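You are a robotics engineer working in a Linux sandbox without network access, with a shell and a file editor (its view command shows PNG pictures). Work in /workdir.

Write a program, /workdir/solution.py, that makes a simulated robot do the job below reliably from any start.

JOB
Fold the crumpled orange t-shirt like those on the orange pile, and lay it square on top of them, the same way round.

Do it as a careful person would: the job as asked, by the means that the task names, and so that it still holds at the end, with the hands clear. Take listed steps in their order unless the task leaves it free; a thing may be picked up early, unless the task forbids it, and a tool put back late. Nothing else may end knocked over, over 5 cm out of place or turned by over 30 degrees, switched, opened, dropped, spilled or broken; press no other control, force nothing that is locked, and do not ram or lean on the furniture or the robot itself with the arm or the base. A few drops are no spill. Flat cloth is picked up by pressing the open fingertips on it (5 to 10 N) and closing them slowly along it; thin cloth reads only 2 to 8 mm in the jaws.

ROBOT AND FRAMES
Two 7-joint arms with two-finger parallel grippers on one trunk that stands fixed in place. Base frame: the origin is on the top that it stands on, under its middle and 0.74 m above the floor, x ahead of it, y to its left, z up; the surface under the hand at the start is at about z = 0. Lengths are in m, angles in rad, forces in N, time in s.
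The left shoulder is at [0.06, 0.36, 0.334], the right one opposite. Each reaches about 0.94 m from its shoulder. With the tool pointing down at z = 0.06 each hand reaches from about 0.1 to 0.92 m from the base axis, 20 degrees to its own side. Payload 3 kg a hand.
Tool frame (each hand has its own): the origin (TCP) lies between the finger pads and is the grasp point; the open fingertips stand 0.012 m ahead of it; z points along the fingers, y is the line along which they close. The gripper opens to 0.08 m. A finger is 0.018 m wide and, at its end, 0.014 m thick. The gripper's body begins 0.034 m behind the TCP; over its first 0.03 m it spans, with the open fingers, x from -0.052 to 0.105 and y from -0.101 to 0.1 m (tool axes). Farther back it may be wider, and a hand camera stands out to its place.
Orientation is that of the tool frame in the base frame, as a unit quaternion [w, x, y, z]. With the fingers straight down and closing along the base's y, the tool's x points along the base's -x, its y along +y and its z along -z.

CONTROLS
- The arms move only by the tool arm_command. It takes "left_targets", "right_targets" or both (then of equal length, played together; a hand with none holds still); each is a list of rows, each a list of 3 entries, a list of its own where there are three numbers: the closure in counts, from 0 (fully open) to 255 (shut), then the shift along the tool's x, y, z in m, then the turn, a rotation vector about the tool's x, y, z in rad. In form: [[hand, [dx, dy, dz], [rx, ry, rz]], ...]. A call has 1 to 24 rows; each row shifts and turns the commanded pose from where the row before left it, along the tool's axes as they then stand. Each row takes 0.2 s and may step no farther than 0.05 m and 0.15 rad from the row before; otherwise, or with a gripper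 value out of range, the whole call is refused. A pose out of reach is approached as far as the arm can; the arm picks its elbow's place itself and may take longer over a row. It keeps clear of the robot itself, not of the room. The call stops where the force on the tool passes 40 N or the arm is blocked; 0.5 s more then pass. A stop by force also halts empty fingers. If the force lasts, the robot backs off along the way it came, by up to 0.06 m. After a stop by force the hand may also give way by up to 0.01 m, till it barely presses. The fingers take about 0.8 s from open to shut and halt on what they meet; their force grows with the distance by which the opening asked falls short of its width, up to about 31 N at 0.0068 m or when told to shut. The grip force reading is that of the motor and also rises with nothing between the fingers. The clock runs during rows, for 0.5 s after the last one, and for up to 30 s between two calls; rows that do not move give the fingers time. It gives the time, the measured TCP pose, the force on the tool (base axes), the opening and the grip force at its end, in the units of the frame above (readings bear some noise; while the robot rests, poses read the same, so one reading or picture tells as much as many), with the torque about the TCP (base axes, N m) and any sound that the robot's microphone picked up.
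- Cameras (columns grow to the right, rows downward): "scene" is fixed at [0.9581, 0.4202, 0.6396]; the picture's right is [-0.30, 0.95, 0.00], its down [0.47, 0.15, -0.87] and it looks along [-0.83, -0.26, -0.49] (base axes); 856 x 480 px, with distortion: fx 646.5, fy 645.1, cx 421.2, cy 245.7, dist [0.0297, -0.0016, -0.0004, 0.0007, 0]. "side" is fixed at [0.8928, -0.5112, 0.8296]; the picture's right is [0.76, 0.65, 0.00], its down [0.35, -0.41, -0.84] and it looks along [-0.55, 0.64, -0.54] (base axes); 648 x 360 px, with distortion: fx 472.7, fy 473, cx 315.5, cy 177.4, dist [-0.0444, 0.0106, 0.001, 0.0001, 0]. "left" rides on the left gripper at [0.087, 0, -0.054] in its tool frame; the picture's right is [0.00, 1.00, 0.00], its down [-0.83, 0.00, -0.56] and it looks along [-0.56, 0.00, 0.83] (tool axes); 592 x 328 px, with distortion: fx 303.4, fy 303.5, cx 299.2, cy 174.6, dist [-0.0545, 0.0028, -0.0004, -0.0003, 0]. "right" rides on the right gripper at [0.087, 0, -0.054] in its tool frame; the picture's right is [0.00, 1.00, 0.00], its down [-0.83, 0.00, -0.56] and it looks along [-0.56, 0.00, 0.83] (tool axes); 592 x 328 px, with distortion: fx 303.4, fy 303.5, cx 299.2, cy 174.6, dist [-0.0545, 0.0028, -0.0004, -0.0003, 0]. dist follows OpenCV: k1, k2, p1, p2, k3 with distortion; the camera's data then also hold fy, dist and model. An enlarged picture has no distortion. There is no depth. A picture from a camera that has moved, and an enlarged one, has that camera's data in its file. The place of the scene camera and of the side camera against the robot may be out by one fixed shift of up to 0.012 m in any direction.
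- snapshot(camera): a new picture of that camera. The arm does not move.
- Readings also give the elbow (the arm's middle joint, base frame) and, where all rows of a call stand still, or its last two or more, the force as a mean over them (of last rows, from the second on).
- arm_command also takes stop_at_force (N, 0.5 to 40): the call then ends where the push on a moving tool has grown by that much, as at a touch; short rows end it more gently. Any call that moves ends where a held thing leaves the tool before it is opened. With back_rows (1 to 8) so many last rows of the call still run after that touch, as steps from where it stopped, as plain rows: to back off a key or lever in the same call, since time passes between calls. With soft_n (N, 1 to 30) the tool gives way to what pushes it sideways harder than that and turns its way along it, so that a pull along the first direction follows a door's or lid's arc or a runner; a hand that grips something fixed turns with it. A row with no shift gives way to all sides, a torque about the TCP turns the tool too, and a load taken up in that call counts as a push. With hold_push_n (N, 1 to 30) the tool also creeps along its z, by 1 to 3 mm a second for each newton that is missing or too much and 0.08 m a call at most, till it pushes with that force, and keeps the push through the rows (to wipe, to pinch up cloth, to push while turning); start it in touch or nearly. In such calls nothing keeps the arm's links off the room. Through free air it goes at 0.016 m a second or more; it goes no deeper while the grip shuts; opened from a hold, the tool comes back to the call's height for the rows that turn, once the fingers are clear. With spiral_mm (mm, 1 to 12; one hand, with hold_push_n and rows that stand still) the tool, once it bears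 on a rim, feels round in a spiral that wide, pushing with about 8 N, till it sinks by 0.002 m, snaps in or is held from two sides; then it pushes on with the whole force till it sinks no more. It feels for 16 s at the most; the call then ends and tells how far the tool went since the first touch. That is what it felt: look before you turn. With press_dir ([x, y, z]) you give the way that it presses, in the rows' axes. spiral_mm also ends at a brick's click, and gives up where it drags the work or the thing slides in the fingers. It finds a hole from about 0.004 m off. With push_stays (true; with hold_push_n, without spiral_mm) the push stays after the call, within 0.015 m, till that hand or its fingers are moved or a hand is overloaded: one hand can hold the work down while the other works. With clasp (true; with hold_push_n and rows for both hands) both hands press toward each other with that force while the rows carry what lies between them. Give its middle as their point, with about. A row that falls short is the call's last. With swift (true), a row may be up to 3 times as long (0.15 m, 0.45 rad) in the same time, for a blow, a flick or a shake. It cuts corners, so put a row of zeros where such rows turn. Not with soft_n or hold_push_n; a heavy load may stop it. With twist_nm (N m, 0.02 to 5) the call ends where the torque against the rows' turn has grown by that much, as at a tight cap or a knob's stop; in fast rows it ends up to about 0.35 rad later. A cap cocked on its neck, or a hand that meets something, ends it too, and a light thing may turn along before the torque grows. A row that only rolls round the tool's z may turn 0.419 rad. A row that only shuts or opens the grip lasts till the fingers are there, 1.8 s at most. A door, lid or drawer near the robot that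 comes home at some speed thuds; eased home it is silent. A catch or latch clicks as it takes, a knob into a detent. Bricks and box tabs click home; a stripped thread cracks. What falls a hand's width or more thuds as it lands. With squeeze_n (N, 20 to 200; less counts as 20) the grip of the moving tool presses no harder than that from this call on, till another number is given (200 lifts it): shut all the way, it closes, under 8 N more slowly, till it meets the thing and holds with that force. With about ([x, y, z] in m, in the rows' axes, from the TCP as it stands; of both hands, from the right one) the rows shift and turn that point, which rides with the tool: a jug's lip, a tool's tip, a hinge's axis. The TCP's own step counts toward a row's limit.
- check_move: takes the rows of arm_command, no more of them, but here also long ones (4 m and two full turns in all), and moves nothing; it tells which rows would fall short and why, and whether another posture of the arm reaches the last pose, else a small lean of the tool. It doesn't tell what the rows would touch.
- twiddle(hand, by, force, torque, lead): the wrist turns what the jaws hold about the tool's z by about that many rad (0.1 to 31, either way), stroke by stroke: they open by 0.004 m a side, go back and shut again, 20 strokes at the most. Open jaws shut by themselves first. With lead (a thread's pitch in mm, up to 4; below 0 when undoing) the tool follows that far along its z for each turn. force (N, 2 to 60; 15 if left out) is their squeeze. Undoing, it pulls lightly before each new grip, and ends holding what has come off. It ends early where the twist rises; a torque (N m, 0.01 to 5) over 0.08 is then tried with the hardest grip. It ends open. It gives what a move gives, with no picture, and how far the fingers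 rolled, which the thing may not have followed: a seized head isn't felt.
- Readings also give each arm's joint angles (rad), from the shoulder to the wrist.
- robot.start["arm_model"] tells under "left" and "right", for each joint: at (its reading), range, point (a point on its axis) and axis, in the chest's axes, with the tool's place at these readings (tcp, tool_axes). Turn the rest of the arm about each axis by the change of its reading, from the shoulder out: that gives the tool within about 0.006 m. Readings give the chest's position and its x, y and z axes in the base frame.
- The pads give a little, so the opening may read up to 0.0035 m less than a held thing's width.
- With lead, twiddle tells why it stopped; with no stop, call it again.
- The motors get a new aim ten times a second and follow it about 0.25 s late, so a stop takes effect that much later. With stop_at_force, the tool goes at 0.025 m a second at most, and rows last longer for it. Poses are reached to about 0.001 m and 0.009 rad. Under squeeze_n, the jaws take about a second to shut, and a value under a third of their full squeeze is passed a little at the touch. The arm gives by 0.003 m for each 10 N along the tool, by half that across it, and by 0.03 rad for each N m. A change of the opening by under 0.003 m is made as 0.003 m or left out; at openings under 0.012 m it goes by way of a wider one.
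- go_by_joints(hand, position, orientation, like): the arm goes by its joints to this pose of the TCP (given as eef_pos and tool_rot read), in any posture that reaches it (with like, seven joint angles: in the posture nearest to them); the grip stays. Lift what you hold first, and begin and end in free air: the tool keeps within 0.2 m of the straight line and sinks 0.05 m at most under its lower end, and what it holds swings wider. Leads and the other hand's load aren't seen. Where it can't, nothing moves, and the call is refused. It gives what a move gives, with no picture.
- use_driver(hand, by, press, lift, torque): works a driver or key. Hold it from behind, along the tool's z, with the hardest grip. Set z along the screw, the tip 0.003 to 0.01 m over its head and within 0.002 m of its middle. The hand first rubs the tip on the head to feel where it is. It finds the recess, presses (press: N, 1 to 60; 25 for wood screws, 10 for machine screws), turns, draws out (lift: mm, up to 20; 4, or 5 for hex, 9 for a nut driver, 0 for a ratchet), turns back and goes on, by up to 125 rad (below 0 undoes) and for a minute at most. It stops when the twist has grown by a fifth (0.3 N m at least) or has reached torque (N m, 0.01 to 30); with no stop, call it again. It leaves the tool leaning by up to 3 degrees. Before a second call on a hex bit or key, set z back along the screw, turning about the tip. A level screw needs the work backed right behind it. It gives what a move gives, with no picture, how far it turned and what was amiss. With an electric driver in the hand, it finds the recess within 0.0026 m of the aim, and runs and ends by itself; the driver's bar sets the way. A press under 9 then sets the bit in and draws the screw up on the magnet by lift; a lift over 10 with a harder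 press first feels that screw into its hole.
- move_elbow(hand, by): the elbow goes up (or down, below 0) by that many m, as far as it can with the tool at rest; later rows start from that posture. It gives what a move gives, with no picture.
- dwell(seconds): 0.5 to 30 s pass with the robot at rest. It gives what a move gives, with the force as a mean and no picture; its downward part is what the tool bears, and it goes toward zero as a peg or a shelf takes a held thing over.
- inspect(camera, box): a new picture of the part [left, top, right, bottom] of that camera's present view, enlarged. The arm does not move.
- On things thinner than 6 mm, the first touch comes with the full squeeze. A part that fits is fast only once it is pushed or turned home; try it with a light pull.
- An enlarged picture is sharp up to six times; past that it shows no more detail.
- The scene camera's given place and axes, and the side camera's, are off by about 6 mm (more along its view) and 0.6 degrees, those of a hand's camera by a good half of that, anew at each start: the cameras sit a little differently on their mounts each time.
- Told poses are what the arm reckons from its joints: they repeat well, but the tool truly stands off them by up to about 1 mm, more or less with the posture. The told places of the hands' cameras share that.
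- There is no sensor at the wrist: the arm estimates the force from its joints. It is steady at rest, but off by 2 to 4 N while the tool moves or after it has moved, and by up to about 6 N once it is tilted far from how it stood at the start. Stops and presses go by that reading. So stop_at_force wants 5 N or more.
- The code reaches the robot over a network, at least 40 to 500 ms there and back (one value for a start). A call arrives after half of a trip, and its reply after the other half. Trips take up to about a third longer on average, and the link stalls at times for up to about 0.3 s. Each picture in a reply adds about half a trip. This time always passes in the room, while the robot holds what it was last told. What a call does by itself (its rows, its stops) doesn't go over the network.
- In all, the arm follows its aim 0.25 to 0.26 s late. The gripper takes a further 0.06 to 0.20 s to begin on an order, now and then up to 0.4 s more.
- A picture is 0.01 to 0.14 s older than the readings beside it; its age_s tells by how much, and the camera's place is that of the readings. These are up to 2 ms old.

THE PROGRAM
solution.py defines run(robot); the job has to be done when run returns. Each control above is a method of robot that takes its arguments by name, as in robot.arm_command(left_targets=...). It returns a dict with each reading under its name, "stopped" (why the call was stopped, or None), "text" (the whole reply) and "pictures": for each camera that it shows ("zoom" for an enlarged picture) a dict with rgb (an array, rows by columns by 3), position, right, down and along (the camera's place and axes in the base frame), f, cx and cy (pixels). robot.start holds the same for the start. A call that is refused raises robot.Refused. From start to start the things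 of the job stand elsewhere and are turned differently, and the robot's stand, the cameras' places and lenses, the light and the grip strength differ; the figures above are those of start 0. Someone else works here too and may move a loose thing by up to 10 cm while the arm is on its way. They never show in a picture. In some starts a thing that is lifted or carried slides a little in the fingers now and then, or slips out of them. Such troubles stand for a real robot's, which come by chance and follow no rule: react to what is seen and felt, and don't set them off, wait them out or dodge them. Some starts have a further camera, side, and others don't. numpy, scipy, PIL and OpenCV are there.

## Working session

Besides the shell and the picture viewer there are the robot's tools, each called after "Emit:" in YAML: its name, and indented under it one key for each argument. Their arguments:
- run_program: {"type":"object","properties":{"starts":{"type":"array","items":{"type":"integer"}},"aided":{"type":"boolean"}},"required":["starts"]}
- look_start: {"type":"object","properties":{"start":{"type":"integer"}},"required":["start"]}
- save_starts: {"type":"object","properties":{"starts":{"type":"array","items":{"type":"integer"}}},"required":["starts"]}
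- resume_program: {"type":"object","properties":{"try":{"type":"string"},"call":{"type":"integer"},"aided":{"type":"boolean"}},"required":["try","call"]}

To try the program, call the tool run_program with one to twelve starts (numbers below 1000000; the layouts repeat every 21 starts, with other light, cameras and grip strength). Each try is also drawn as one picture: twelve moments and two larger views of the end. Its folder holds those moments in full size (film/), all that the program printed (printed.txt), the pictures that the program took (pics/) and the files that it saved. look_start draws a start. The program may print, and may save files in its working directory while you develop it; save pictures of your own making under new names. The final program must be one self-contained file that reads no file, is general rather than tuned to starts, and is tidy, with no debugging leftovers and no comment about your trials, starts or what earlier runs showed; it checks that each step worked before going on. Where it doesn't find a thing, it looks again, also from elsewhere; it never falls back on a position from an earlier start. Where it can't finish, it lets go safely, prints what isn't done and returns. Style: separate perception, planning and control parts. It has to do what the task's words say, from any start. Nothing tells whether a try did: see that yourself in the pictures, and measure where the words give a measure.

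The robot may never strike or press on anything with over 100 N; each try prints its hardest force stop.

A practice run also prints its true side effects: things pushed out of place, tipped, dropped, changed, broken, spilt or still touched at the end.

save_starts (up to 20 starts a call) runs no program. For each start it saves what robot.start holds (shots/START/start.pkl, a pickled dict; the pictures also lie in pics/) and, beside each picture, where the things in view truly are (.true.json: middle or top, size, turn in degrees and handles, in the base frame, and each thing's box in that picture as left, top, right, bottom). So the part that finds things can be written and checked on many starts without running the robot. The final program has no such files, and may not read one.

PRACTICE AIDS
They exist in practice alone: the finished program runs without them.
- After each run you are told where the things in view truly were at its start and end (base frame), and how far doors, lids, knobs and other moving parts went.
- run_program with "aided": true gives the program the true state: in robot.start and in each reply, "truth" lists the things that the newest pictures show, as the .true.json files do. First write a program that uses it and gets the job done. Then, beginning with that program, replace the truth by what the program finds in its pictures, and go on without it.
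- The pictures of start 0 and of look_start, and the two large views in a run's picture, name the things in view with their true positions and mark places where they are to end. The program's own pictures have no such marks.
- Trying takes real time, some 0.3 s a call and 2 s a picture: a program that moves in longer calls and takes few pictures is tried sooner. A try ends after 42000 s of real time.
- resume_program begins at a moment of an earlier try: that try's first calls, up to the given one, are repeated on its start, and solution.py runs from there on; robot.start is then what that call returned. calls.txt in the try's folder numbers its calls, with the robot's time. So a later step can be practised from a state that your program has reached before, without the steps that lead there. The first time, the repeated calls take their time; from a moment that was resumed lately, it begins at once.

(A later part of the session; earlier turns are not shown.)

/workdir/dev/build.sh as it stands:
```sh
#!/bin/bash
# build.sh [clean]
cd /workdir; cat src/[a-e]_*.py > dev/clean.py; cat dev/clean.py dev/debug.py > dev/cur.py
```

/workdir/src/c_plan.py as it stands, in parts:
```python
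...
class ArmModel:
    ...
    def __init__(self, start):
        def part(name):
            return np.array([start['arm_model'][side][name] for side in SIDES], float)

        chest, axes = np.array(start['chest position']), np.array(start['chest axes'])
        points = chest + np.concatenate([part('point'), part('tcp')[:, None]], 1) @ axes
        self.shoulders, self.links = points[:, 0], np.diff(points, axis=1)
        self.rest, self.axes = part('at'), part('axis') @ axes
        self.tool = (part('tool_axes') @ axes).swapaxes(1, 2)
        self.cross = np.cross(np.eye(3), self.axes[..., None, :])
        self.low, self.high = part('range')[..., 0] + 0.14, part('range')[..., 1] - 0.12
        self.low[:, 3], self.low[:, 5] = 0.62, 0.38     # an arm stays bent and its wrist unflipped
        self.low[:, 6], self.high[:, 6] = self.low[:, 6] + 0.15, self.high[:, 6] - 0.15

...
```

```bash
cd /workdir; cat runs/008_start2/log.txt | cut -c1-170; grep -E "case|fit|MISH|False" runs/008_start{1,0,20}/log.txt | cut -c1-170
```

```text
(7, 11)
=== case 0.265 0 -0.45
fit True 0.0 [0.0, 0.0, 0.0, 0.0, 0.0, 0.0, 0.0, 0.0]
reach 3 dt 4.5 True None [0.31, -0.14, 0.38, 0.79, -0.17, 0.0] 
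     R [0.68, -0.6, -0.02, 2.49, 0.1, 1.4, -0.14] pred [0.7, -0.61, -0.03, 2.5, 0.09, 1.39, -0.14] 
     L [0.75, -0.62, -0.08, 2.42, 0.07, 1.48, -0.11] pred [0.74, -0.62, -0.07, 2.41, 0.07, 1.48, -0.11]
reach 3 dt 1.7 True None [0.26, -0.08, 0.12, 1.57, 0.0, 0.0] 
     R [0.88, -0.12, 0.08, 2.88, 0.02, 0.38, -0.63] pred [0.9, -0.12, 0.05, 2.88, 0.02, 0.38, -0.64] 
     L [0.96, -0.36, -0.01, 2.86, -0.01, 0.65, -0.62] pred [0.97, -0.36, -0.03, 2.86, -0.01, 0.64, -0.61]
reach 2 dt 1.3 True None [0.26, -0.08, 0.05, 1.57, 0.0, 0.0] 
     R [0.88, 0.17, 0.05, 2.85, -0.08, 0.13, -0.56] pred [0.88, 0.17, 0.05, 2.85, -0.07, 0.12, -0.58] 
     L [0.95, -0.12, 0.0, 2.88, -0.0, 0.38, -0.62] pred [0.96, -0.12, -0.01, 2.88, -0.0, 0.38, -0.62]
reach 1 dt 1.1 True None [0.26, -0.08, 0.02, 1.57, 0.0, 0.0] 
     R [0.93, 0.29, 0.0, 2.82, -0.05, 0.03, -0.58] pred [0.91, 0.29, 0.01, 2.82, -0.12, 0.03, -0.54] 
     L [0.95, -0.0, 0.0, 2.88, -0.01, 0.27, -0.62] pred [0.95, 0.0, -0.0, 2.87, -0.0, 0.27, -0.62]
lift 4 dt 1.7 True None [0.35, -0.08, 0.1, 1.57, -0.06, 0.0] 
     R [0.64, 0.09, 0.13, 2.68, 0.08, 0.42, -0.87] pred [0.63, 0.09, 0.15, 2.69, 0.07, 0.41, -0.86] 
     L [0.91, -0.26, -0.14, 2.64, 0.01, 0.8, -0.81] pred [0.86, -0.25, -0.1, 2.63, 0.03, 0.8, -0.82]
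lift 1 dt 1.1 True None [0.37, -0.08, 0.12, 1.57, -0.08, 0.0] 
     R [0.62, 0.07, 0.12, 2.63, 0.09, 0.5, -0.91] pred [0.62, 0.07, 0.12, 2.63, 0.09, 0.5, -0.91] 
     L [0.89, -0.26, -0.16, 2.54, 0.01, 0.92, -0.84] pred [0.89, -0.26, -0.16, 2.54, 0.01, 0.91, -0.84]
lift 4 dt 1.8 True None [0.49, -0.08, 0.15, 1.57, -0.16, 0.0] 
     R [0.5, 0.24, 0.06, 2.23, 0.1, 0.81, -1.08] pred [0.51, 0.24, 0.05, 2.23, 0.1, 0.81, -1.09] 
     L [0.81, 0.03, -0.26, 2.12, 0.1, 1.15, -1.07] pred [0.83, 0.03, -0.28, 2.12, 0.1, 1.14, -1.07]
lay 4 dt 1.7 True None [0.61, -0.08, 0.07, 1.57, -0.26, 0.0] 
     R [0.44, 0.7, 0.01, 1.71, 0.13, 0.97, -1.21] pred [0.42, 0.7, 0.03, 1.72, 0.11, 0.96, -1.2] 
     L [0.7, 0.5, -0.3, 1.68, 0.26, 1.24, -1.27] pred [0.69, 0.5, -0.28, 1.68, 0.25, 1.23, -1.26]
lay 2 dt 1.5 True None [0.68, -0.08, 0.03, 1.57, -0.3, 0.0] 
     R [0.39, 0.97, 0.01, 1.32, 0.12, 1.13, -1.23] pred [0.4, 0.97, 0.01, 1.33, 0.12, 1.12, -1.23] 
     L [0.59, 0.76, -0.26, 1.35, 0.29, 1.35, -1.31] pred [0.6, 0.76, -0.28, 1.34, 0.3, 1.36, -1.31]
leave 1 dt 1.3 True None [0.68, -0.08, 0.03, 1.57, -0.3, 0.0] 
     R [0.4, 0.97, 0.01, 1.33, 0.12, 1.13, -1.23] pred [0.39, 0.97, 0.01, 1.33, 0.12, 1.12, -1.23] 
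     L [0.59, 0.76, -0.26, 1.35, 0.29, 1.35, -1.31] pred [0.59, 0.76, -0.26, 1.34, 0.29, 1.36, -1.3]
leave 1 dt 1.1 True None [0.68, -0.08, 0.07, 1.57, -0.3, 0.0] 
     R [0.39, 0.89, 0.02, 1.36, 0.11, 1.17, -1.22] pred [0.39, 0.89, 0.01, 1.36, 0.12, 1.17, -1.23] 
     L [0.59, 0.71, -0.26, 1.32, 0.28, 1.42, -1.29] pred [0.59, 0.72, -0.27, 1.31, 0.28, 1.43, -1.29]
leave 2 dt 1.4 True None [0.68, -0.08, 0.16, 1.57, -0.3, 0.0] 
     R [0.41, 0.75, -0.0, 1.36, 0.12, 1.31, -1.22] pred [0.39, 0.75, 0.02, 1.35, 0.11, 1.31, -1.21] 
     L [0.57, 0.65, -0.26, 1.18, 0.25, 1.61, -1.26] pred [0.58, 0.66, -0.27, 1.17, 0.26, 1.62, -1.26]
return 3 dt 2.3 True None [0.52, -0.14, 0.4, 0.79, -0.32, 0.0] 
     R [0.48, 0.04, -0.08, 1.81, 0.13, 1.59, -0.41] pred [0.51, 0.04, -0.12, 1.81, 0.13, 1.6, -0.4] 
     L [0.77, 0.05, -0.38, 1.62, 0.14, 1.78, -0.4] pred [0.77, 0.05, -0.39, 1.62, 0.14, 1.78, -0.39]
return 3 dt 1.7 True None [0.36, -0.2, 0.64, 0.0, -0.35, 0.0] 
     R [0.42, -0.3, -0.03, 1.54, 0.16, 2.22, 0.47] pred [0.45, -0.3, -0.05, 1.55, 0.15, 2.21, 0.48] 
     L [0.73, -0.31, -0.25, 1.55, 0.1, 2.2, 0.55] pred [0.78, -0.32, -0.29, 1.55, 0.1, 2.2, 0.56]
=== case 0.235 0 -0.45
fit True 0.02406217693495619 [0.0, 0.0, 0.0, 0.0, 0.0, 0.0, 0.0, 0.0]
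reach 3 dt 4.0 True None [0.3, -0.14, 0.38, 0.79, -0.18, -0.01] 
     R [0.66, -0.64, 0.02, 2.52, 0.12, 1.41, -0.14] pred [0.62, -0.64, 0.05, 2.52, 0.14, 1.41, -0.15] 
     L [0.94, -0.66, -0.2, 2.44, -0.01, 1.49, 0.01] pred [0.91, -0.66, -0.17, 2.44, 0.01, 1.49, -0.01]
reach 3 dt 1.5 True None [0.24, -0.08, 0.12, 1.57, -0.01, -0.02] 
     R [0.88, -0.16, 0.16, 2.91, 0.06, 0.42, -0.58] pred [0.89, -0.16, 0.15, 2.92, 0.06, 0.41, -0.59] 
     L [1.17, -0.41, -0.17, 2.89, -0.13, 0.69, -0.46] pred [1.18, -0.41, -0.18, 2.89, -0.13, 0.68, -0.45]
reach 2 dt 1.4 True None [0.24, -0.08, 0.05, 1.57, -0.0, -0.01] 
     R [0.87, 0.14, 0.11, 2.9, -0.14, 0.11, -0.44] pred [0.88, 0.14, 0.1, 2.9, -0.16, 0.11, -0.43] 
     L [1.18, -0.16, -0.18, 2.92, -0.1, 0.41, -0.48] pred [1.19, -0.16, -0.19, 2.92, -0.11, 0.4, -0.47]
reach 1 dt 1.2 True None [0.24, -0.08, 0.02, 1.57, -0.0, -0.01] 
     R [0.96, 0.28, 0.0, 2.86, -0.22, 0.01, -0.38] pred [0.96, 0.28, -0.01, 2.86, -0.27, 0.01, -0.35] 
     L [1.19, -0.04, -0.18, 2.92, -0.06, 0.28, -0.5] pred [1.2, -0.03, -0.19, 2.91, -0.07, 0.29, -0.49]
lift 4 dt 1.9 True None [0.32, -0.08, 0.1, 1.57, -0.06, -0.0] 
     R [0.52, 0.05, 0.31, 2.75, 0.08, 0.38, -0.81] pred [0.48, 0.05, 0.35, 2.75, 0.07, 0.38, -0.81] 
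     L [1.13, -0.34, -0.32, 2.7, -0.09, 0.8, -0.68] pred [1.11, -0.33, -0.29, 2.7, -0.07, 0.8, -0.69]
lift 1 dt 1.1 True None [0.34, -0.08, 0.12, 1.57, -0.08, 0.0] 
     R [0.49, 0.02, 0.3, 2.7, 0.1, 0.47, -0.87] pred [0.49, 0.02, 0.3, 2.7, 0.1, 0.48, -0.87] 
     L [1.11, -0.35, -0.34, 2.62, -0.08, 0.91, -0.72] pred [1.12, -0.35, -0.34, 2.61, -0.08, 0.91, -0.72]
lift 4 dt 1.9 True None [0.46, -0.08, 0.15, 1.57, -0.16, 0.0] 
     R [0.38, 0.19, 0.21, 2.33, 0.08, 0.77, -1.04] pred [0.39, 0.18, 0.2, 2.33, 0.08, 0.77, -1.04] 
     L [1.06, -0.06, -0.47, 2.21, 0.07, 1.12, -1.01] pred [1.09, -0.06, -0.5, 2.21, 0.07, 1.12, -1.01]
lay 4 dt 1.7 True None [0.58, -0.08, 0.07, 1.57, -0.26, 0.0] 
     R [0.37, 0.64, 0.11, 1.83, 0.06, 0.91, -1.14] pred [0.33, 0.64, 0.15, 1.84, 0.03, 0.9, -1.13] 
     L [0.92, 0.45, -0.51, 1.8, 0.34, 1.21, -1.31] pred [0.91, 0.45, -0.5, 1.8, 0.34, 1.21, -1.31]
lay 2 dt 1.3 True None [0.64, -0.08, 0.03, 1.57, -0.3, 0.0] 
     R [0.34, 0.88, 0.1, 1.5, 0.05, 1.04, -1.18] pred [0.34, 0.88, 0.1, 1.5, 0.05, 1.04, -1.19] 
     L [0.77, 0.7, -0.45, 1.5, 0.4, 1.31, -1.37] pred [0.78, 0.7, -0.47, 1.5, 0.42, 1.32, -1.37]
leave 1 dt 1.4 True None [0.64, -0.08, 0.03, 1.57, -0.3, 0.0] 
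     R [0.34, 0.88, 0.1, 1.5, 0.05, 1.04, -1.18] pred [0.34, 0.88, 0.1, 1.5, 0.05, 1.04, -1.18] 
     L [0.77, 0.7, -0.45, 1.51, 0.4, 1.31, -1.37] pred [0.77, 0.7, -0.45, 1.5, 0.41, 1.31, -1.36]
leave 1 dt 1.2 True None [0.64, -0.08, 0.07, 1.57, -0.3, 0.0] 
     R [0.34, 0.81, 0.11, 1.52, 0.05, 1.09, -1.18] pred [0.34, 0.81, 0.11, 1.52, 0.05, 1.09, -1.18] 
     L [0.79, 0.66, -0.49, 1.48, 0.39, 1.38, -1.36] pred [0.77, 0.65, -0.46, 1.47, 0.38, 1.38, -1.35]
leave 2 dt 1.4 True None [0.64, -0.08, 0.16, 1.57, -0.3, 0.0] 
     R [0.32, 0.66, 0.12, 1.52, 0.05, 1.24, -1.16] pred [0.33, 0.66, 0.12, 1.52, 0.06, 1.24, -1.17] 
     L [0.77, 0.58, -0.48, 1.35, 0.34, 1.56, -1.31] pred [0.79, 0.58, -0.51, 1.35, 0.36, 1.57, -1.31]
return 3 dt 1.5 True None [0.5, -0.14, 0.4, 0.79, -0.32, 0.0] 
     R [0.34, -0.01, 0.07, 1.87, 0.13, 1.58, -0.39] pred [0.37, -0.01, 0.04, 1.86, 0.13, 1.59, -0.39] 
     L [0.97, -0.01, -0.56, 1.69, 0.12, 1.75, -0.37] pred [1.04, -0.0, -0.63, 1.68, 0.13, 1.76, -0.37]
return 3 dt 1.5 True None [0.36, -0.2, 0.64, 0.0, -0.35, 0.0] 
     R [0.26, -0.3, 0.09, 1.55, 0.18, 2.22, 0.43] pred [0.28, -0.3, 0.08, 1.54, 0.18, 2.22, 0.43] 
     L [0.97, -0.35, -0.42, 1.56, 0.06, 2.19, 0.62] pred [0.96, -0.34, -0.41, 1.55, 0.07, 2.2, 0.62]
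=== case 0.185 0 -0.45
fit True 2.430805468795281 [0.7, 0.1, 0.0, 0.0, 0.0, 0.0, 0.0, 0.0]
reach 3 dt 4.5 True None [0.28, -0.14, 0.38, 0.89, -0.17, -0.04] 
     R [0.56, -0.7, 0.14, 2.56, 0.17, 1.46, -0.26] pred [0.52, -0.71, 0.17, 2.56, 0.18, 1.46, -0.28] 
     L [0.77, -0.67, -0.01, 2.44, 0.07, 1.56, -0.02] pred [0.76, -0.67, -0.0, 2.45, 0.07, 1.55, -0.02]
reach 3 dt 1.8 True None [0.18, -0.08, 0.12, 1.77, -0.22, 0.01] 
     R [0.96, -0.19, 0.18, 2.92, 0.46, 0.55, -1.05] pred [0.97, -0.19, 0.17, 2.93, 0.46, 0.54, -1.04] 
     L [1.02, -0.43, 0.17, 2.88, 0.04, 0.82, -0.39] pred [1.04, -0.43, 0.15, 2.88, 0.03, 0.81, -0.39]
reach 2 dt 1.4 True None [0.18, -0.08, 0.05, 1.75, -0.03, 0.1] 
     R [1.01, 0.15, 0.35, 2.92, 1.01, 0.0, -1.41] pred [0.96, 0.13, 0.39, 2.93, 0.91, 0.01, -1.32] 
     L [0.98, -0.19, 0.2, 2.92, -0.01, 0.54, -0.35] pred [0.99, -0.19, 0.2, 2.92, -0.01, 0.54, -0.34]
reach 1 dt 1.1 True None [0.18, -0.08, 0.02, 1.75, -0.03, 0.1] 
     R [0.64, 0.39, 0.72, 2.82, 1.26, -0.21, -1.71] pred [0.78, 0.34, 0.59, 2.81, 1.32, -0.14, -1.74] 
     L [0.95, -0.06, 0.22, 2.92, -0.08, 0.42, -0.3] pred [0.95, -0.07, 0.22, 2.92, -0.08, 0.42, -0.29]
lift 4 dt 1.9 True None [0.27, -0.08, 0.1, 1.75, -0.09, 0.09] 
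     R [0.99, -0.02, -0.02, 2.87, 0.43, 0.3, -1.19] pred [1.03, -0.02, -0.06, 2.87, 0.43, 0.3, -1.19] 
     L [0.94, -0.41, -0.01, 2.78, 0.04, 0.83, -0.64] pred [0.9, -0.41, 0.04, 2.78, 0.07, 0.83, -0.65]
lift 1 dt 1.1 True None [0.29, -0.08, 0.12, 1.75, -0.1, 0.09] 
     R [0.95, -0.07, -0.04, 2.83, 0.35, 0.39, -1.19] pred [0.95, -0.07, -0.05, 2.83, 0.35, 0.39, -1.18] 
     L [0.92, -0.44, -0.04, 2.71, 0.04, 0.92, -0.69] pred [0.92, -0.44, -0.05, 2.71, 0.05, 0.92, -0.69]
lift 4 dt 1.9 True None [0.41, -0.08, 0.15, 1.75, -0.16, -0.0] 
     R [0.8, 0.09, -0.14, 2.46, 0.18, 0.73, -1.23] pred [0.82, 0.08, -0.16, 2.46, 0.17, 0.73, -1.22] 
     L [0.84, -0.17, -0.19, 2.34, 0.08, 1.1, -0.92] pred [0.86, -0.17, -0.21, 2.34, 0.07, 1.1, -0.92]
lay 4 dt 2.5 True None [0.53, -0.08, 0.07, 1.75, -0.25, 0.0] 
     R [0.65, 0.53, -0.13, 2.03, 0.26, 0.82, -1.43] pred [0.67, 0.53, -0.16, 2.02, 0.28, 0.83, -1.44] 
     L [0.73, 0.28, -0.24, 2.0, 0.22, 1.11, -1.17] pred [0.76, 0.28, -0.27, 1.99, 0.23, 1.11, -1.17]
lay 2 dt 1.4 True None [0.6, -0.08, 0.03, 1.75, -0.3, 0.0] 
     R [0.59, 0.76, -0.14, 1.74, 0.3, 0.94, -1.48] pred [0.57, 0.76, -0.13, 1.73, 0.28, 0.94, -1.48] 
     L [0.68, 0.52, -0.26, 1.74, 0.29, 1.18, -1.26] pred [0.66, 0.52, -0.24, 1.74, 0.28, 1.18, -1.25]
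leave 1 dt 2.3 True None [0.6, -0.08, 0.03, 1.75, -0.3, 0.0] 
     R [0.59, 0.76, -0.14, 1.73, 0.3, 0.94, -1.48] pred [0.59, 0.76, -0.14, 1.73, 0.29, 0.94, -1.48] 
     L [0.68, 0.52, -0.26, 1.74, 0.29, 1.18, -1.26] pred [0.68, 0.52, -0.26, 1.74, 0.29, 1.18, -1.26]
leave 1 dt 1.2 True None [0.6, -0.08, 0.07, 1.75, -0.3, 0.0] 
     R [0.59, 0.68, -0.15, 1.76, 0.27, 0.99, -1.46] pred [0.6, 0.68, -0.16, 1.75, 0.28, 1.0, -1.47] 
     L [0.68, 0.47, -0.27, 1.72, 0.26, 1.25, -1.24] pred [0.69, 0.47, -0.27, 1.72, 0.27, 1.26, -1.24]
leave 2 dt 1.4 True None [0.6, -0.08, 0.16, 1.75, -0.3, 0.0] 
     R [0.59, 0.52, -0.15, 1.76, 0.23, 1.14, -1.42] pred [0.6, 0.53, -0.17, 1.75, 0.24, 1.15, -1.43] 
     L [0.66, 0.37, -0.26, 1.62, 0.22, 1.44, -1.19] pred [0.68, 0.38, -0.28, 1.61, 0.23, 1.44, -1.19]
return 3 dt 1.5 True None [0.48, -0.14, 0.4, 0.87, -0.32, 0.0] 
     R [0.66, -0.09, -0.22, 1.96, 0.12, 1.55, -0.45] pred [0.72, -0.08, -0.28, 1.95, 0.12, 1.56, -0.45] 
     L [0.72, -0.09, -0.28, 1.78, 0.12, 1.73, -0.32] pred [0.77, -0.08, -0.32, 1.77, 0.12, 1.74, -0.32]
return 3 dt 1.6 True None [0.36, -0.2, 0.64, 0.0, -0.35, 0.0] 
     R [0.61, -0.3, -0.17, 1.54, 0.13, 2.21, 0.52] pred [0.59, -0.31, -0.15, 1.55, 0.13, 2.21, 0.51] 
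     L [0.68, -0.32, -0.22, 1.55, 0.12, 2.2, 0.55] pred [0.67, -0.31, -0.21, 1.55, 0.12, 2.21, 0.53]
runs/008_start1/log.txt:=== case 0.265 0 0.15
runs/008_start1/log.txt:fit True 0.12443670491609281 [0.0, 0.0, 0.0, 0.0, 0.0, 0.0, 0.0, 0.0]
runs/008_start1/log.txt:=== case 0.235 0 0.15
runs/008_start1/log.txt:fit True 0.6581054306162584 [0.4, 0.2, 0.3, 0.0, 0.0, 0.0, 0.0, 0.0]
runs/008_start1/log.txt:=== case 0.185 0 0.15
runs/008_start1/log.txt:fit True 16.88149028608131 [2.2, 0.0, 0.8, 0.0, 0.0, 0.0, 0.0, 0.0]
runs/008_start0/log.txt:=== case 0.265 -0.06 -0.45
runs/008_start0/log.txt:fit True 0.9560402035891176 [0.4, 0.0, 0.1, 0.0, 0.0, 0.0, 0.0, 0.0]
runs/008_start0/log.txt:=== case 0.235 0.06 -0.45
runs/008_start0/log.txt:fit True 2.9485515963935707 [0.4, 0.0, 0.2, 0.0, 0.0, 0.0, 0.0, 0.0]
runs/008_start0/log.txt:=== case 0.235 0 0.0
runs/008_start0/log.txt:fit True 0.02799224929975577 [0.1, 0.0, 0.0, 0.0, 0.0, 0.0, 0.0, 0.0]
runs/008_start20/log.txt:=== case 0.185 -0.04 -0.45
runs/008_start20/log.txt:fit False 17.500292862739478 [2.8, 0.7, 0.3, 0.0, 0.0, 0.0, 0.0, 0.0]
runs/008_start20/log.txt:=== case 0.2 0 -0.2
runs/008_start20/log.txt:fit True 7.75899438286865 [1.6, 0.0, 0.3, 0.0, 0.0, 0.0, 0.0, 0.0]
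runs/008_start20/log.txt:=== case 0.3 0 -0.45
runs/008_start20/log.txt:fit True 0.0 [0.0, 0.0, 0.0, 0.0, 0.0, 0.0, 0.0, 0.0]
```

```bash
cd /workdir; for s in 20 0; do grep -E "case|^reach|^lift| R " runs/008_start$s/log.txt | paste - - | cut -c1-10 >/dev/null; awk '/case/{print} /^reach|^lift/{l=$0; getline r; print l, r}' runs/008_start$s/log.txt | sed 's/True None//' | cut -c1-190; done
```

```text
=== case 0.185 -0.04 -0.45
reach 3 dt 3.9  [0.28, -0.15, 0.38, 0.8, -0.51, 0.06]       R [0.66, -0.55, -0.1, 2.46, 0.27, 1.63, -0.26] pred [0.63, -0.55, -0.07, 2.46, 0.29, 1.63, -0.27] 
reach 3 dt 1.5  [0.18, -0.12, 0.12, 1.7, -0.59, 0.26]       R [1.05, -0.19, -0.22, 2.94, 0.82, 0.81, -1.57] pred [1.09, -0.2, -0.27, 2.95, 0.82, 0.79, -1.56] 
reach 2 dt 1.4  [0.18, -0.12, 0.05, 1.51, -0.04, 0.01]       R [1.25, 0.07, 0.02, 3.02, 0.71, 0.07, -0.95] pred [1.24, 0.09, 0.06, 3.01, 0.83, 0.05, -1.04] 
reach 1 dt 0.9  [0.18, -0.12, 0.02, 1.51, -0.04, 0.01]       R [1.08, 0.26, 0.28, 2.89, 1.27, -0.03, -1.44] pred [1.08, 0.25, 0.27, 2.91, 1.17, -0.02, -1.34] 
lift 4 dt 1.6  [0.27, -0.12, 0.1, 1.52, -0.29, 0.04]       R [1.03, -0.05, -0.22, 2.84, 0.44, 0.57, -1.11] pred [1.07, -0.05, -0.26, 2.84, 0.44, 0.57, -1.1] 
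lift 1 dt 0.9  [0.29, -0.12, 0.12, 1.52, -0.36, 0.05]       R [0.99, -0.06, -0.26, 2.77, 0.4, 0.71, -1.13] pred [0.99, -0.06, -0.26, 2.77, 0.4, 0.71, -1.13] 
lift 4 dt 1.6  [0.41, -0.12, 0.15, 1.51, -0.18, -0.01]       R [0.89, 0.04, -0.3, 2.52, 0.14, 0.75, -1.03] pred [0.91, 0.04, -0.32, 2.53, 0.15, 0.74, -1.04] 
=== case 0.2 0 -0.2
reach 3 dt 4.7  [0.28, -0.14, 0.38, 0.78, -0.18, -0.02]       R [0.96, -0.7, -0.19, 2.55, -0.0, 1.42, 0.03] pred [0.93, -0.69, -0.17, 2.55, 0.01, 1.42, 0.02] 
reach 3 dt 1.2  [0.2, -0.08, 0.12, 1.57, -0.01, -0.03]       R [1.23, -0.2, -0.14, 2.96, -0.1, 0.42, -0.39] pred [1.24, -0.2, -0.15, 2.96, -0.09, 0.41, -0.39] 
reach 2 dt 1.9  [0.2, -0.08, 0.05, 1.57, -0.0, -0.02]       R [1.24, 0.12, -0.11, 2.94, 0.01, 0.11, -0.45] pred [1.24, 0.12, -0.11, 2.94, 0.02, 0.11, -0.46] 
reach 1 dt 0.8  [0.2, -0.08, 0.02, 1.57, -0.0, -0.02]       R [1.18, 0.26, -0.04, 2.91, 0.05, 0.0, -0.48] pred [1.19, 0.26, -0.04, 2.91, 0.09, 0.0, -0.51] 
lift 4 dt 1.5  [0.28, -0.08, 0.1, 1.57, -0.06, -0.0]       R [0.92, 0.0, -0.0, 2.82, 0.12, 0.37, -0.78] pred [0.89, 0.0, 0.03, 2.82, 0.13, 0.36, -0.78] 
lift 1 dt 0.9  [0.3, -0.08, 0.12, 1.57, -0.08, 0.0]       R [0.89, -0.04, -0.03, 2.78, 0.13, 0.45, -0.83] pred [0.89, -0.04, -0.03, 2.78, 0.13, 0.45, -0.82] 
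lift 4 dt 1.4  [0.43, -0.08, 0.15, 1.57, -0.16, 0.0]       R [0.76, 0.12, -0.12, 2.42, 0.17, 0.75, -1.06] pred [0.78, 0.12, -0.14, 2.42, 0.17, 0.75, -1.06] 
=== case 0.3 0 -0.45
reach 3 dt 3.5  [0.33, -0.14, 0.38, 0.79, -0.18, 0.0]       R [0.84, -0.57, -0.17, 2.46, 0.02, 1.38, -0.1] pred [0.82, -0.57, -0.16, 2.46, 0.03, 1.37, -0.1] 
reach 3 dt 1.3  [0.3, -0.08, 0.12, 1.57, 0.0, 0.0]       R [1.02, -0.07, -0.16, 2.82, -0.03, 0.39, -0.68] pred [1.06, -0.06, -0.2, 2.82, -0.04, 0.39, -0.67] 
reach 2 dt 1.1  [0.3, -0.08, 0.05, 1.57, 0.0, 0.0]       R [1.0, 0.2, -0.1, 2.79, 0.14, 0.16, -0.8] pred [1.02, 0.2, -0.11, 2.78, 0.14, 0.16, -0.8] 
reach 1 dt 0.9  [0.3, -0.08, 0.02, 1.57, 0.0, 0.0]       R [0.94, 0.32, -0.03, 2.76, 0.18, 0.07, -0.83] pred [0.96, 0.32, -0.04, 2.76, 0.19, 0.07, -0.84] 
lift 4 dt 1.5  [0.38, -0.08, 0.1, 1.57, -0.06, 0.0]       R [0.82, 0.15, -0.09, 2.6, 0.13, 0.44, -0.96] pred [0.83, 0.15, -0.11, 2.6, 0.13, 0.44, -0.96] 
lift 1 dt 0.9  [0.4, -0.08, 0.12, 1.57, -0.08, 0.0]       R [0.8, 0.13, -0.11, 2.54, 0.13, 0.53, -0.99] pred [0.8, 0.13, -0.11, 2.54, 0.12, 0.53, -0.99] 
lift 4 dt 1.4  [0.53, -0.08, 0.15, 1.57, -0.16, 0.0]       R [0.72, 0.32, -0.2, 2.12, 0.2, 0.86, -1.18] pred [0.68, 0.32, -0.15, 2.12, 0.17, 0.86, -1.16] 
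=== case 0.265 -0.06 -0.45
reach 3 dt 4.4  [0.31, -0.17, 0.38, 0.76, -0.21, -0.08]       R [0.66, -0.61, -0.04, 2.49, 0.04, 1.48, -0.14] pred [0.63, -0.61, -0.02, 2.49, 0.05, 1.48, -0.15] 
reach 3 dt 1.7  [0.26, -0.14, 0.12, 1.53, -0.08, -0.15]       R [0.86, -0.19, -0.02, 2.92, -0.08, 0.58, -0.62] pred [0.85, -0.19, -0.01, 2.92, -0.08, 0.58, -0.62] 
reach 2 dt 1.3  [0.26, -0.14, 0.05, 1.53, -0.01, -0.12]       R [0.81, 0.1, -0.02, 2.92, -0.35, 0.23, -0.39] pred [0.82, 0.09, -0.03, 2.93, -0.35, 0.23, -0.39] 
reach 1 dt 1.0  [0.26, -0.14, 0.02, 1.53, -0.01, -0.12]       R [0.86, 0.24, -0.1, 2.88, -0.48, 0.13, -0.28] pred [0.85, 0.24, -0.1, 2.88, -0.5, 0.13, -0.27] 
lift 4 dt 1.7  [0.35, -0.14, 0.1, 1.53, -0.06, -0.02]       R [0.5, 0.02, 0.16, 2.79, 0.04, 0.4, -0.91] pred [0.47, 0.01, 0.19, 2.8, 0.04, 0.4, -0.9] 
lift 1 dt 0.9  [0.37, -0.14, 0.12, 1.53, -0.08, 0.0]       R [0.48, -0.02, 0.14, 2.75, 0.11, 0.47, -1.0] pred [0.48, -0.02, 0.15, 2.75, 0.1, 0.47, -0.99] 
lift 4 dt 2.3  [0.49, -0.14, 0.15, 1.53, -0.16, 0.0]       R [0.39, 0.17, 0.07, 2.34, 0.08, 0.78, -1.13] pred [0.4, 0.17, 0.06, 2.34, 0.09, 0.78, -1.13] 
=== case 0.235 0.06 -0.45
reach 3 dt 3.0  [0.3, -0.11, 0.38, 0.79, -0.17, 0.06]       R [0.6, -0.61, 0.1, 2.5, 0.22, 1.35, -0.16] pred [0.61, -0.61, 0.1, 2.51, 0.22, 1.35, -0.16] 
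reach 3 dt 1.4  [0.24, -0.02, 0.12, 1.57, 0.0, 0.12]       R [0.86, -0.04, 0.27, 2.83, 0.25, 0.25, -0.68] pred [0.87, -0.04, 0.26, 2.84, 0.27, 0.24, -0.7] 
reach 2 dt 1.3  [0.24, -0.02, 0.05, 1.57, 0.0, 0.14]       R [0.84, 0.24, 0.28, 2.8, 0.28, -0.02, -0.73] pred [0.85, 0.24, 0.27, 2.8, 0.27, -0.02, -0.73] 
reach 1 dt 0.9  [0.24, -0.02, 0.02, 1.57, 0.0, 0.14]       R [0.86, 0.37, 0.26, 2.77, 0.26, -0.11, -0.74] pred [0.86, 0.36, 0.26, 2.77, 0.26, -0.11, -0.74] 
lift 4 dt 1.6  [0.32, -0.02, 0.1, 1.57, -0.06, 0.03]       R [0.83, 0.14, 0.1, 2.62, 0.13, 0.4, -0.77] pred [0.84, 0.14, 0.09, 2.62, 0.14, 0.4, -0.77] 
lift 1 dt 1.0  [0.34, -0.02, 0.12, 1.57, -0.08, 0.0]       R [0.8, 0.12, 0.08, 2.56, 0.1, 0.51, -0.78] pred [0.81, 0.12, 0.07, 2.56, 0.1, 0.51, -0.77] 
lift 4 dt 1.7  [0.46, -0.02, 0.15, 1.57, -0.16, 0.0]       R [0.71, 0.27, -0.03, 2.19, 0.16, 0.82, -1.0] pred [0.68, 0.27, 0.01, 2.2, 0.14, 0.81, -0.99] 
=== case 0.235 0 0.0
reach 3 dt 3.9  [0.3, -0.14, 0.38, 0.79, -0.18, -0.01]       R [0.76, -0.64, -0.06, 2.52, 0.08, 1.41, -0.09] pred [0.72, -0.64, -0.03, 2.52, 0.09, 1.41, -0.11] 
reach 3 dt 1.4  [0.24, -0.08, 0.12, 1.57, -0.01, -0.02]       R [0.98, -0.16, 0.05, 2.92, 0.01, 0.41, -0.56] pred [1.0, -0.16, 0.02, 2.92, 0.01, 0.41, -0.55] 
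reach 2 dt 1.1  [0.24, -0.08, 0.05, 1.57, -0.0, -0.0]       R [0.97, 0.14, 0.04, 2.9, -0.06, 0.11, -0.51] pred [0.98, 0.14, 0.03, 2.9, -0.06, 0.1, -0.51] 
reach 1 dt 1.0  [0.24, -0.08, 0.02, 1.57, -0.0, -0.0]       R [1.0, 0.28, 0.0, 2.87, -0.09, 0.0, -0.49] pred [1.0, 0.28, -0.01, 2.87, -0.1, 0.0, -0.47] 
lift 4 dt 1.6  [0.32, -0.08, 0.1, 1.57, -0.06, -0.0]       R [0.65, 0.05, 0.18, 2.75, 0.09, 0.39, -0.83] pred [0.62, 0.05, 0.21, 2.75, 0.09, 0.38, -0.82] 
lift 1 dt 1.0  [0.34, -0.08, 0.12, 1.57, -0.08, 0.0]       R [0.63, 0.02, 0.16, 2.7, 0.11, 0.48, -0.88] pred [0.63, 0.02, 0.16, 2.7, 0.11, 0.48, -0.88] 
lift 4 dt 2.4  [0.46, -0.08, 0.15, 1.57, -0.16, 0.0]       R [0.51, 0.18, 0.09, 2.33, 0.12, 0.78, -1.06] pred [0.52, 0.18, 0.07, 2.33, 0.11, 0.78, -1.06] 
```

```bash
cd /workdir; sed -i 's/self.low\[:, 3\], self.low\[:, 5\] = 0.62, 0.38 /self.low[:, 3], self.low[:, 5] = 0.62, -0.1 /' src/c_plan.py; grep -n "0.62, -0.1" src/c_plan.py; dev/build.sh; cat dev/runlocal.py; time python3 dev/runlocal.py 3 1 -k "dict(bendk=0.008,flat=(.47,0,-1.5708,False))" 2>&1 | tail -20
```

```text
113:        self.low[:, 3], self.low[:, 5] = 0.62, -0.1     # an arm stays bent and its wrist unflipped
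import sys,os,time,shutil,traceback,contextlib,importlib.util,argparse
os.environ['OMP_NUM_THREADS']=os.environ['OPENBLAS_NUM_THREADS']='1'
sys.path.insert(0,os.path.dirname(os.path.abspath(__file__)))
import mock,pickle,cv2; cv2.setNumThreads(1)
ap=argparse.ArgumentParser(); ap.add_argument('seeds',nargs='+',type=int); ap.add_argument('-f',default='/workdir/dev/cur.py'); ap.add_argument('-k',default='{}'); ap.add_argument('-o',default='/workdir/local'); a=ap.parse_args()
src=open(a.f).read()
def one(seed):
    out=f'{a.o}/{seed}'; shutil.rmtree(out,ignore_errors=True); os.makedirs(out+'/pics'); os.chdir(out); t=time.time()
    r=mock.Robot(seed,out,**eval(a.k)); ns={'__name__':'solution'}; err=''
    with open('printed.txt','w',buffering=1) as f, contextlib.redirect_stdout(f):
        try: exec(compile(src,a.f,'exec'),ns); ns['run'](r)
        except Exception: err=traceback.format_exc()[-600:]; print(err)
    r.wait(1); r.frames.append(r.overview()); r.film(); open('warn.txt','w').write('\n'.join(r.warn)); pickle.dump((r.c.x,r.frames),open('end.pkl','wb'))
    last=open('printed.txt').read().strip().split('\n')[-1][:100]
    print(seed,'sim %.0fs busy %.0fs real %.0fs'%(r.t,getattr(r,'busy',0),time.time()-t),r.verdict(),'warn',len(r.warn),'|',last,err,flush=True)
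if len(a.seeds)==1: one(a.seeds[0])
else:
    import multiprocessing as mp
    with mp.Pool(2) as p: list(p.imap_unordered(one,a.seeds))
    out = old(self, *a, **k)
  File "/workdir/dev/cur.py", line 1213, in place
    for spots in (both, {'left': one['left']})[self.pile.centre[1] > 0.41:]:
                 ~~~~~~~~~~~~~~~~~~~~~~~~~~~~~^^^^^^^^^^^^^^^^^^^^^^^^^^^^^
TypeError: slice indices must be integers or None or have an __index__ method

3 sim 64s busy 29s real 30s {'ok': False, 'edges': [178, -445, 199, -359], 'neck': [286, -389], 'top': 1.01, 'zmax': 0.035} warn 1 | TypeError: slice indices must be integers or None or have an __index__ method   if self.advance():
       ~~~~~~~~~~~~^^
  File "/workdir/dev/cur.py", line 1302, in _limited
    return _advance(self)
  File "/workdir/dev/cur.py", line 1241, in advance
    self.place(*self.fold(shirt))
    ~~~~~~~~~~^^^^^^^^^^^^^^^^^^^
  File "/workdir/dev/cur.py", line 1276, in new
    out = old(self, *a, **k)
  File "/workdir/dev/cur.py", line 1213, in place
    for spots in (both, {'left': one['left']})[self.pile.centre[1] > 0.41:]:
                 ~~~~~~~~~~~~~~~~~~~~~~~~~~~~~^^^^^^^^^^^^^^^^^^^^^^^^^^^^^
TypeError: slice indices must be integers or None or have an __index__ method

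real	0m31.200s
user	0m55.848s
sys	0m0.977s
```

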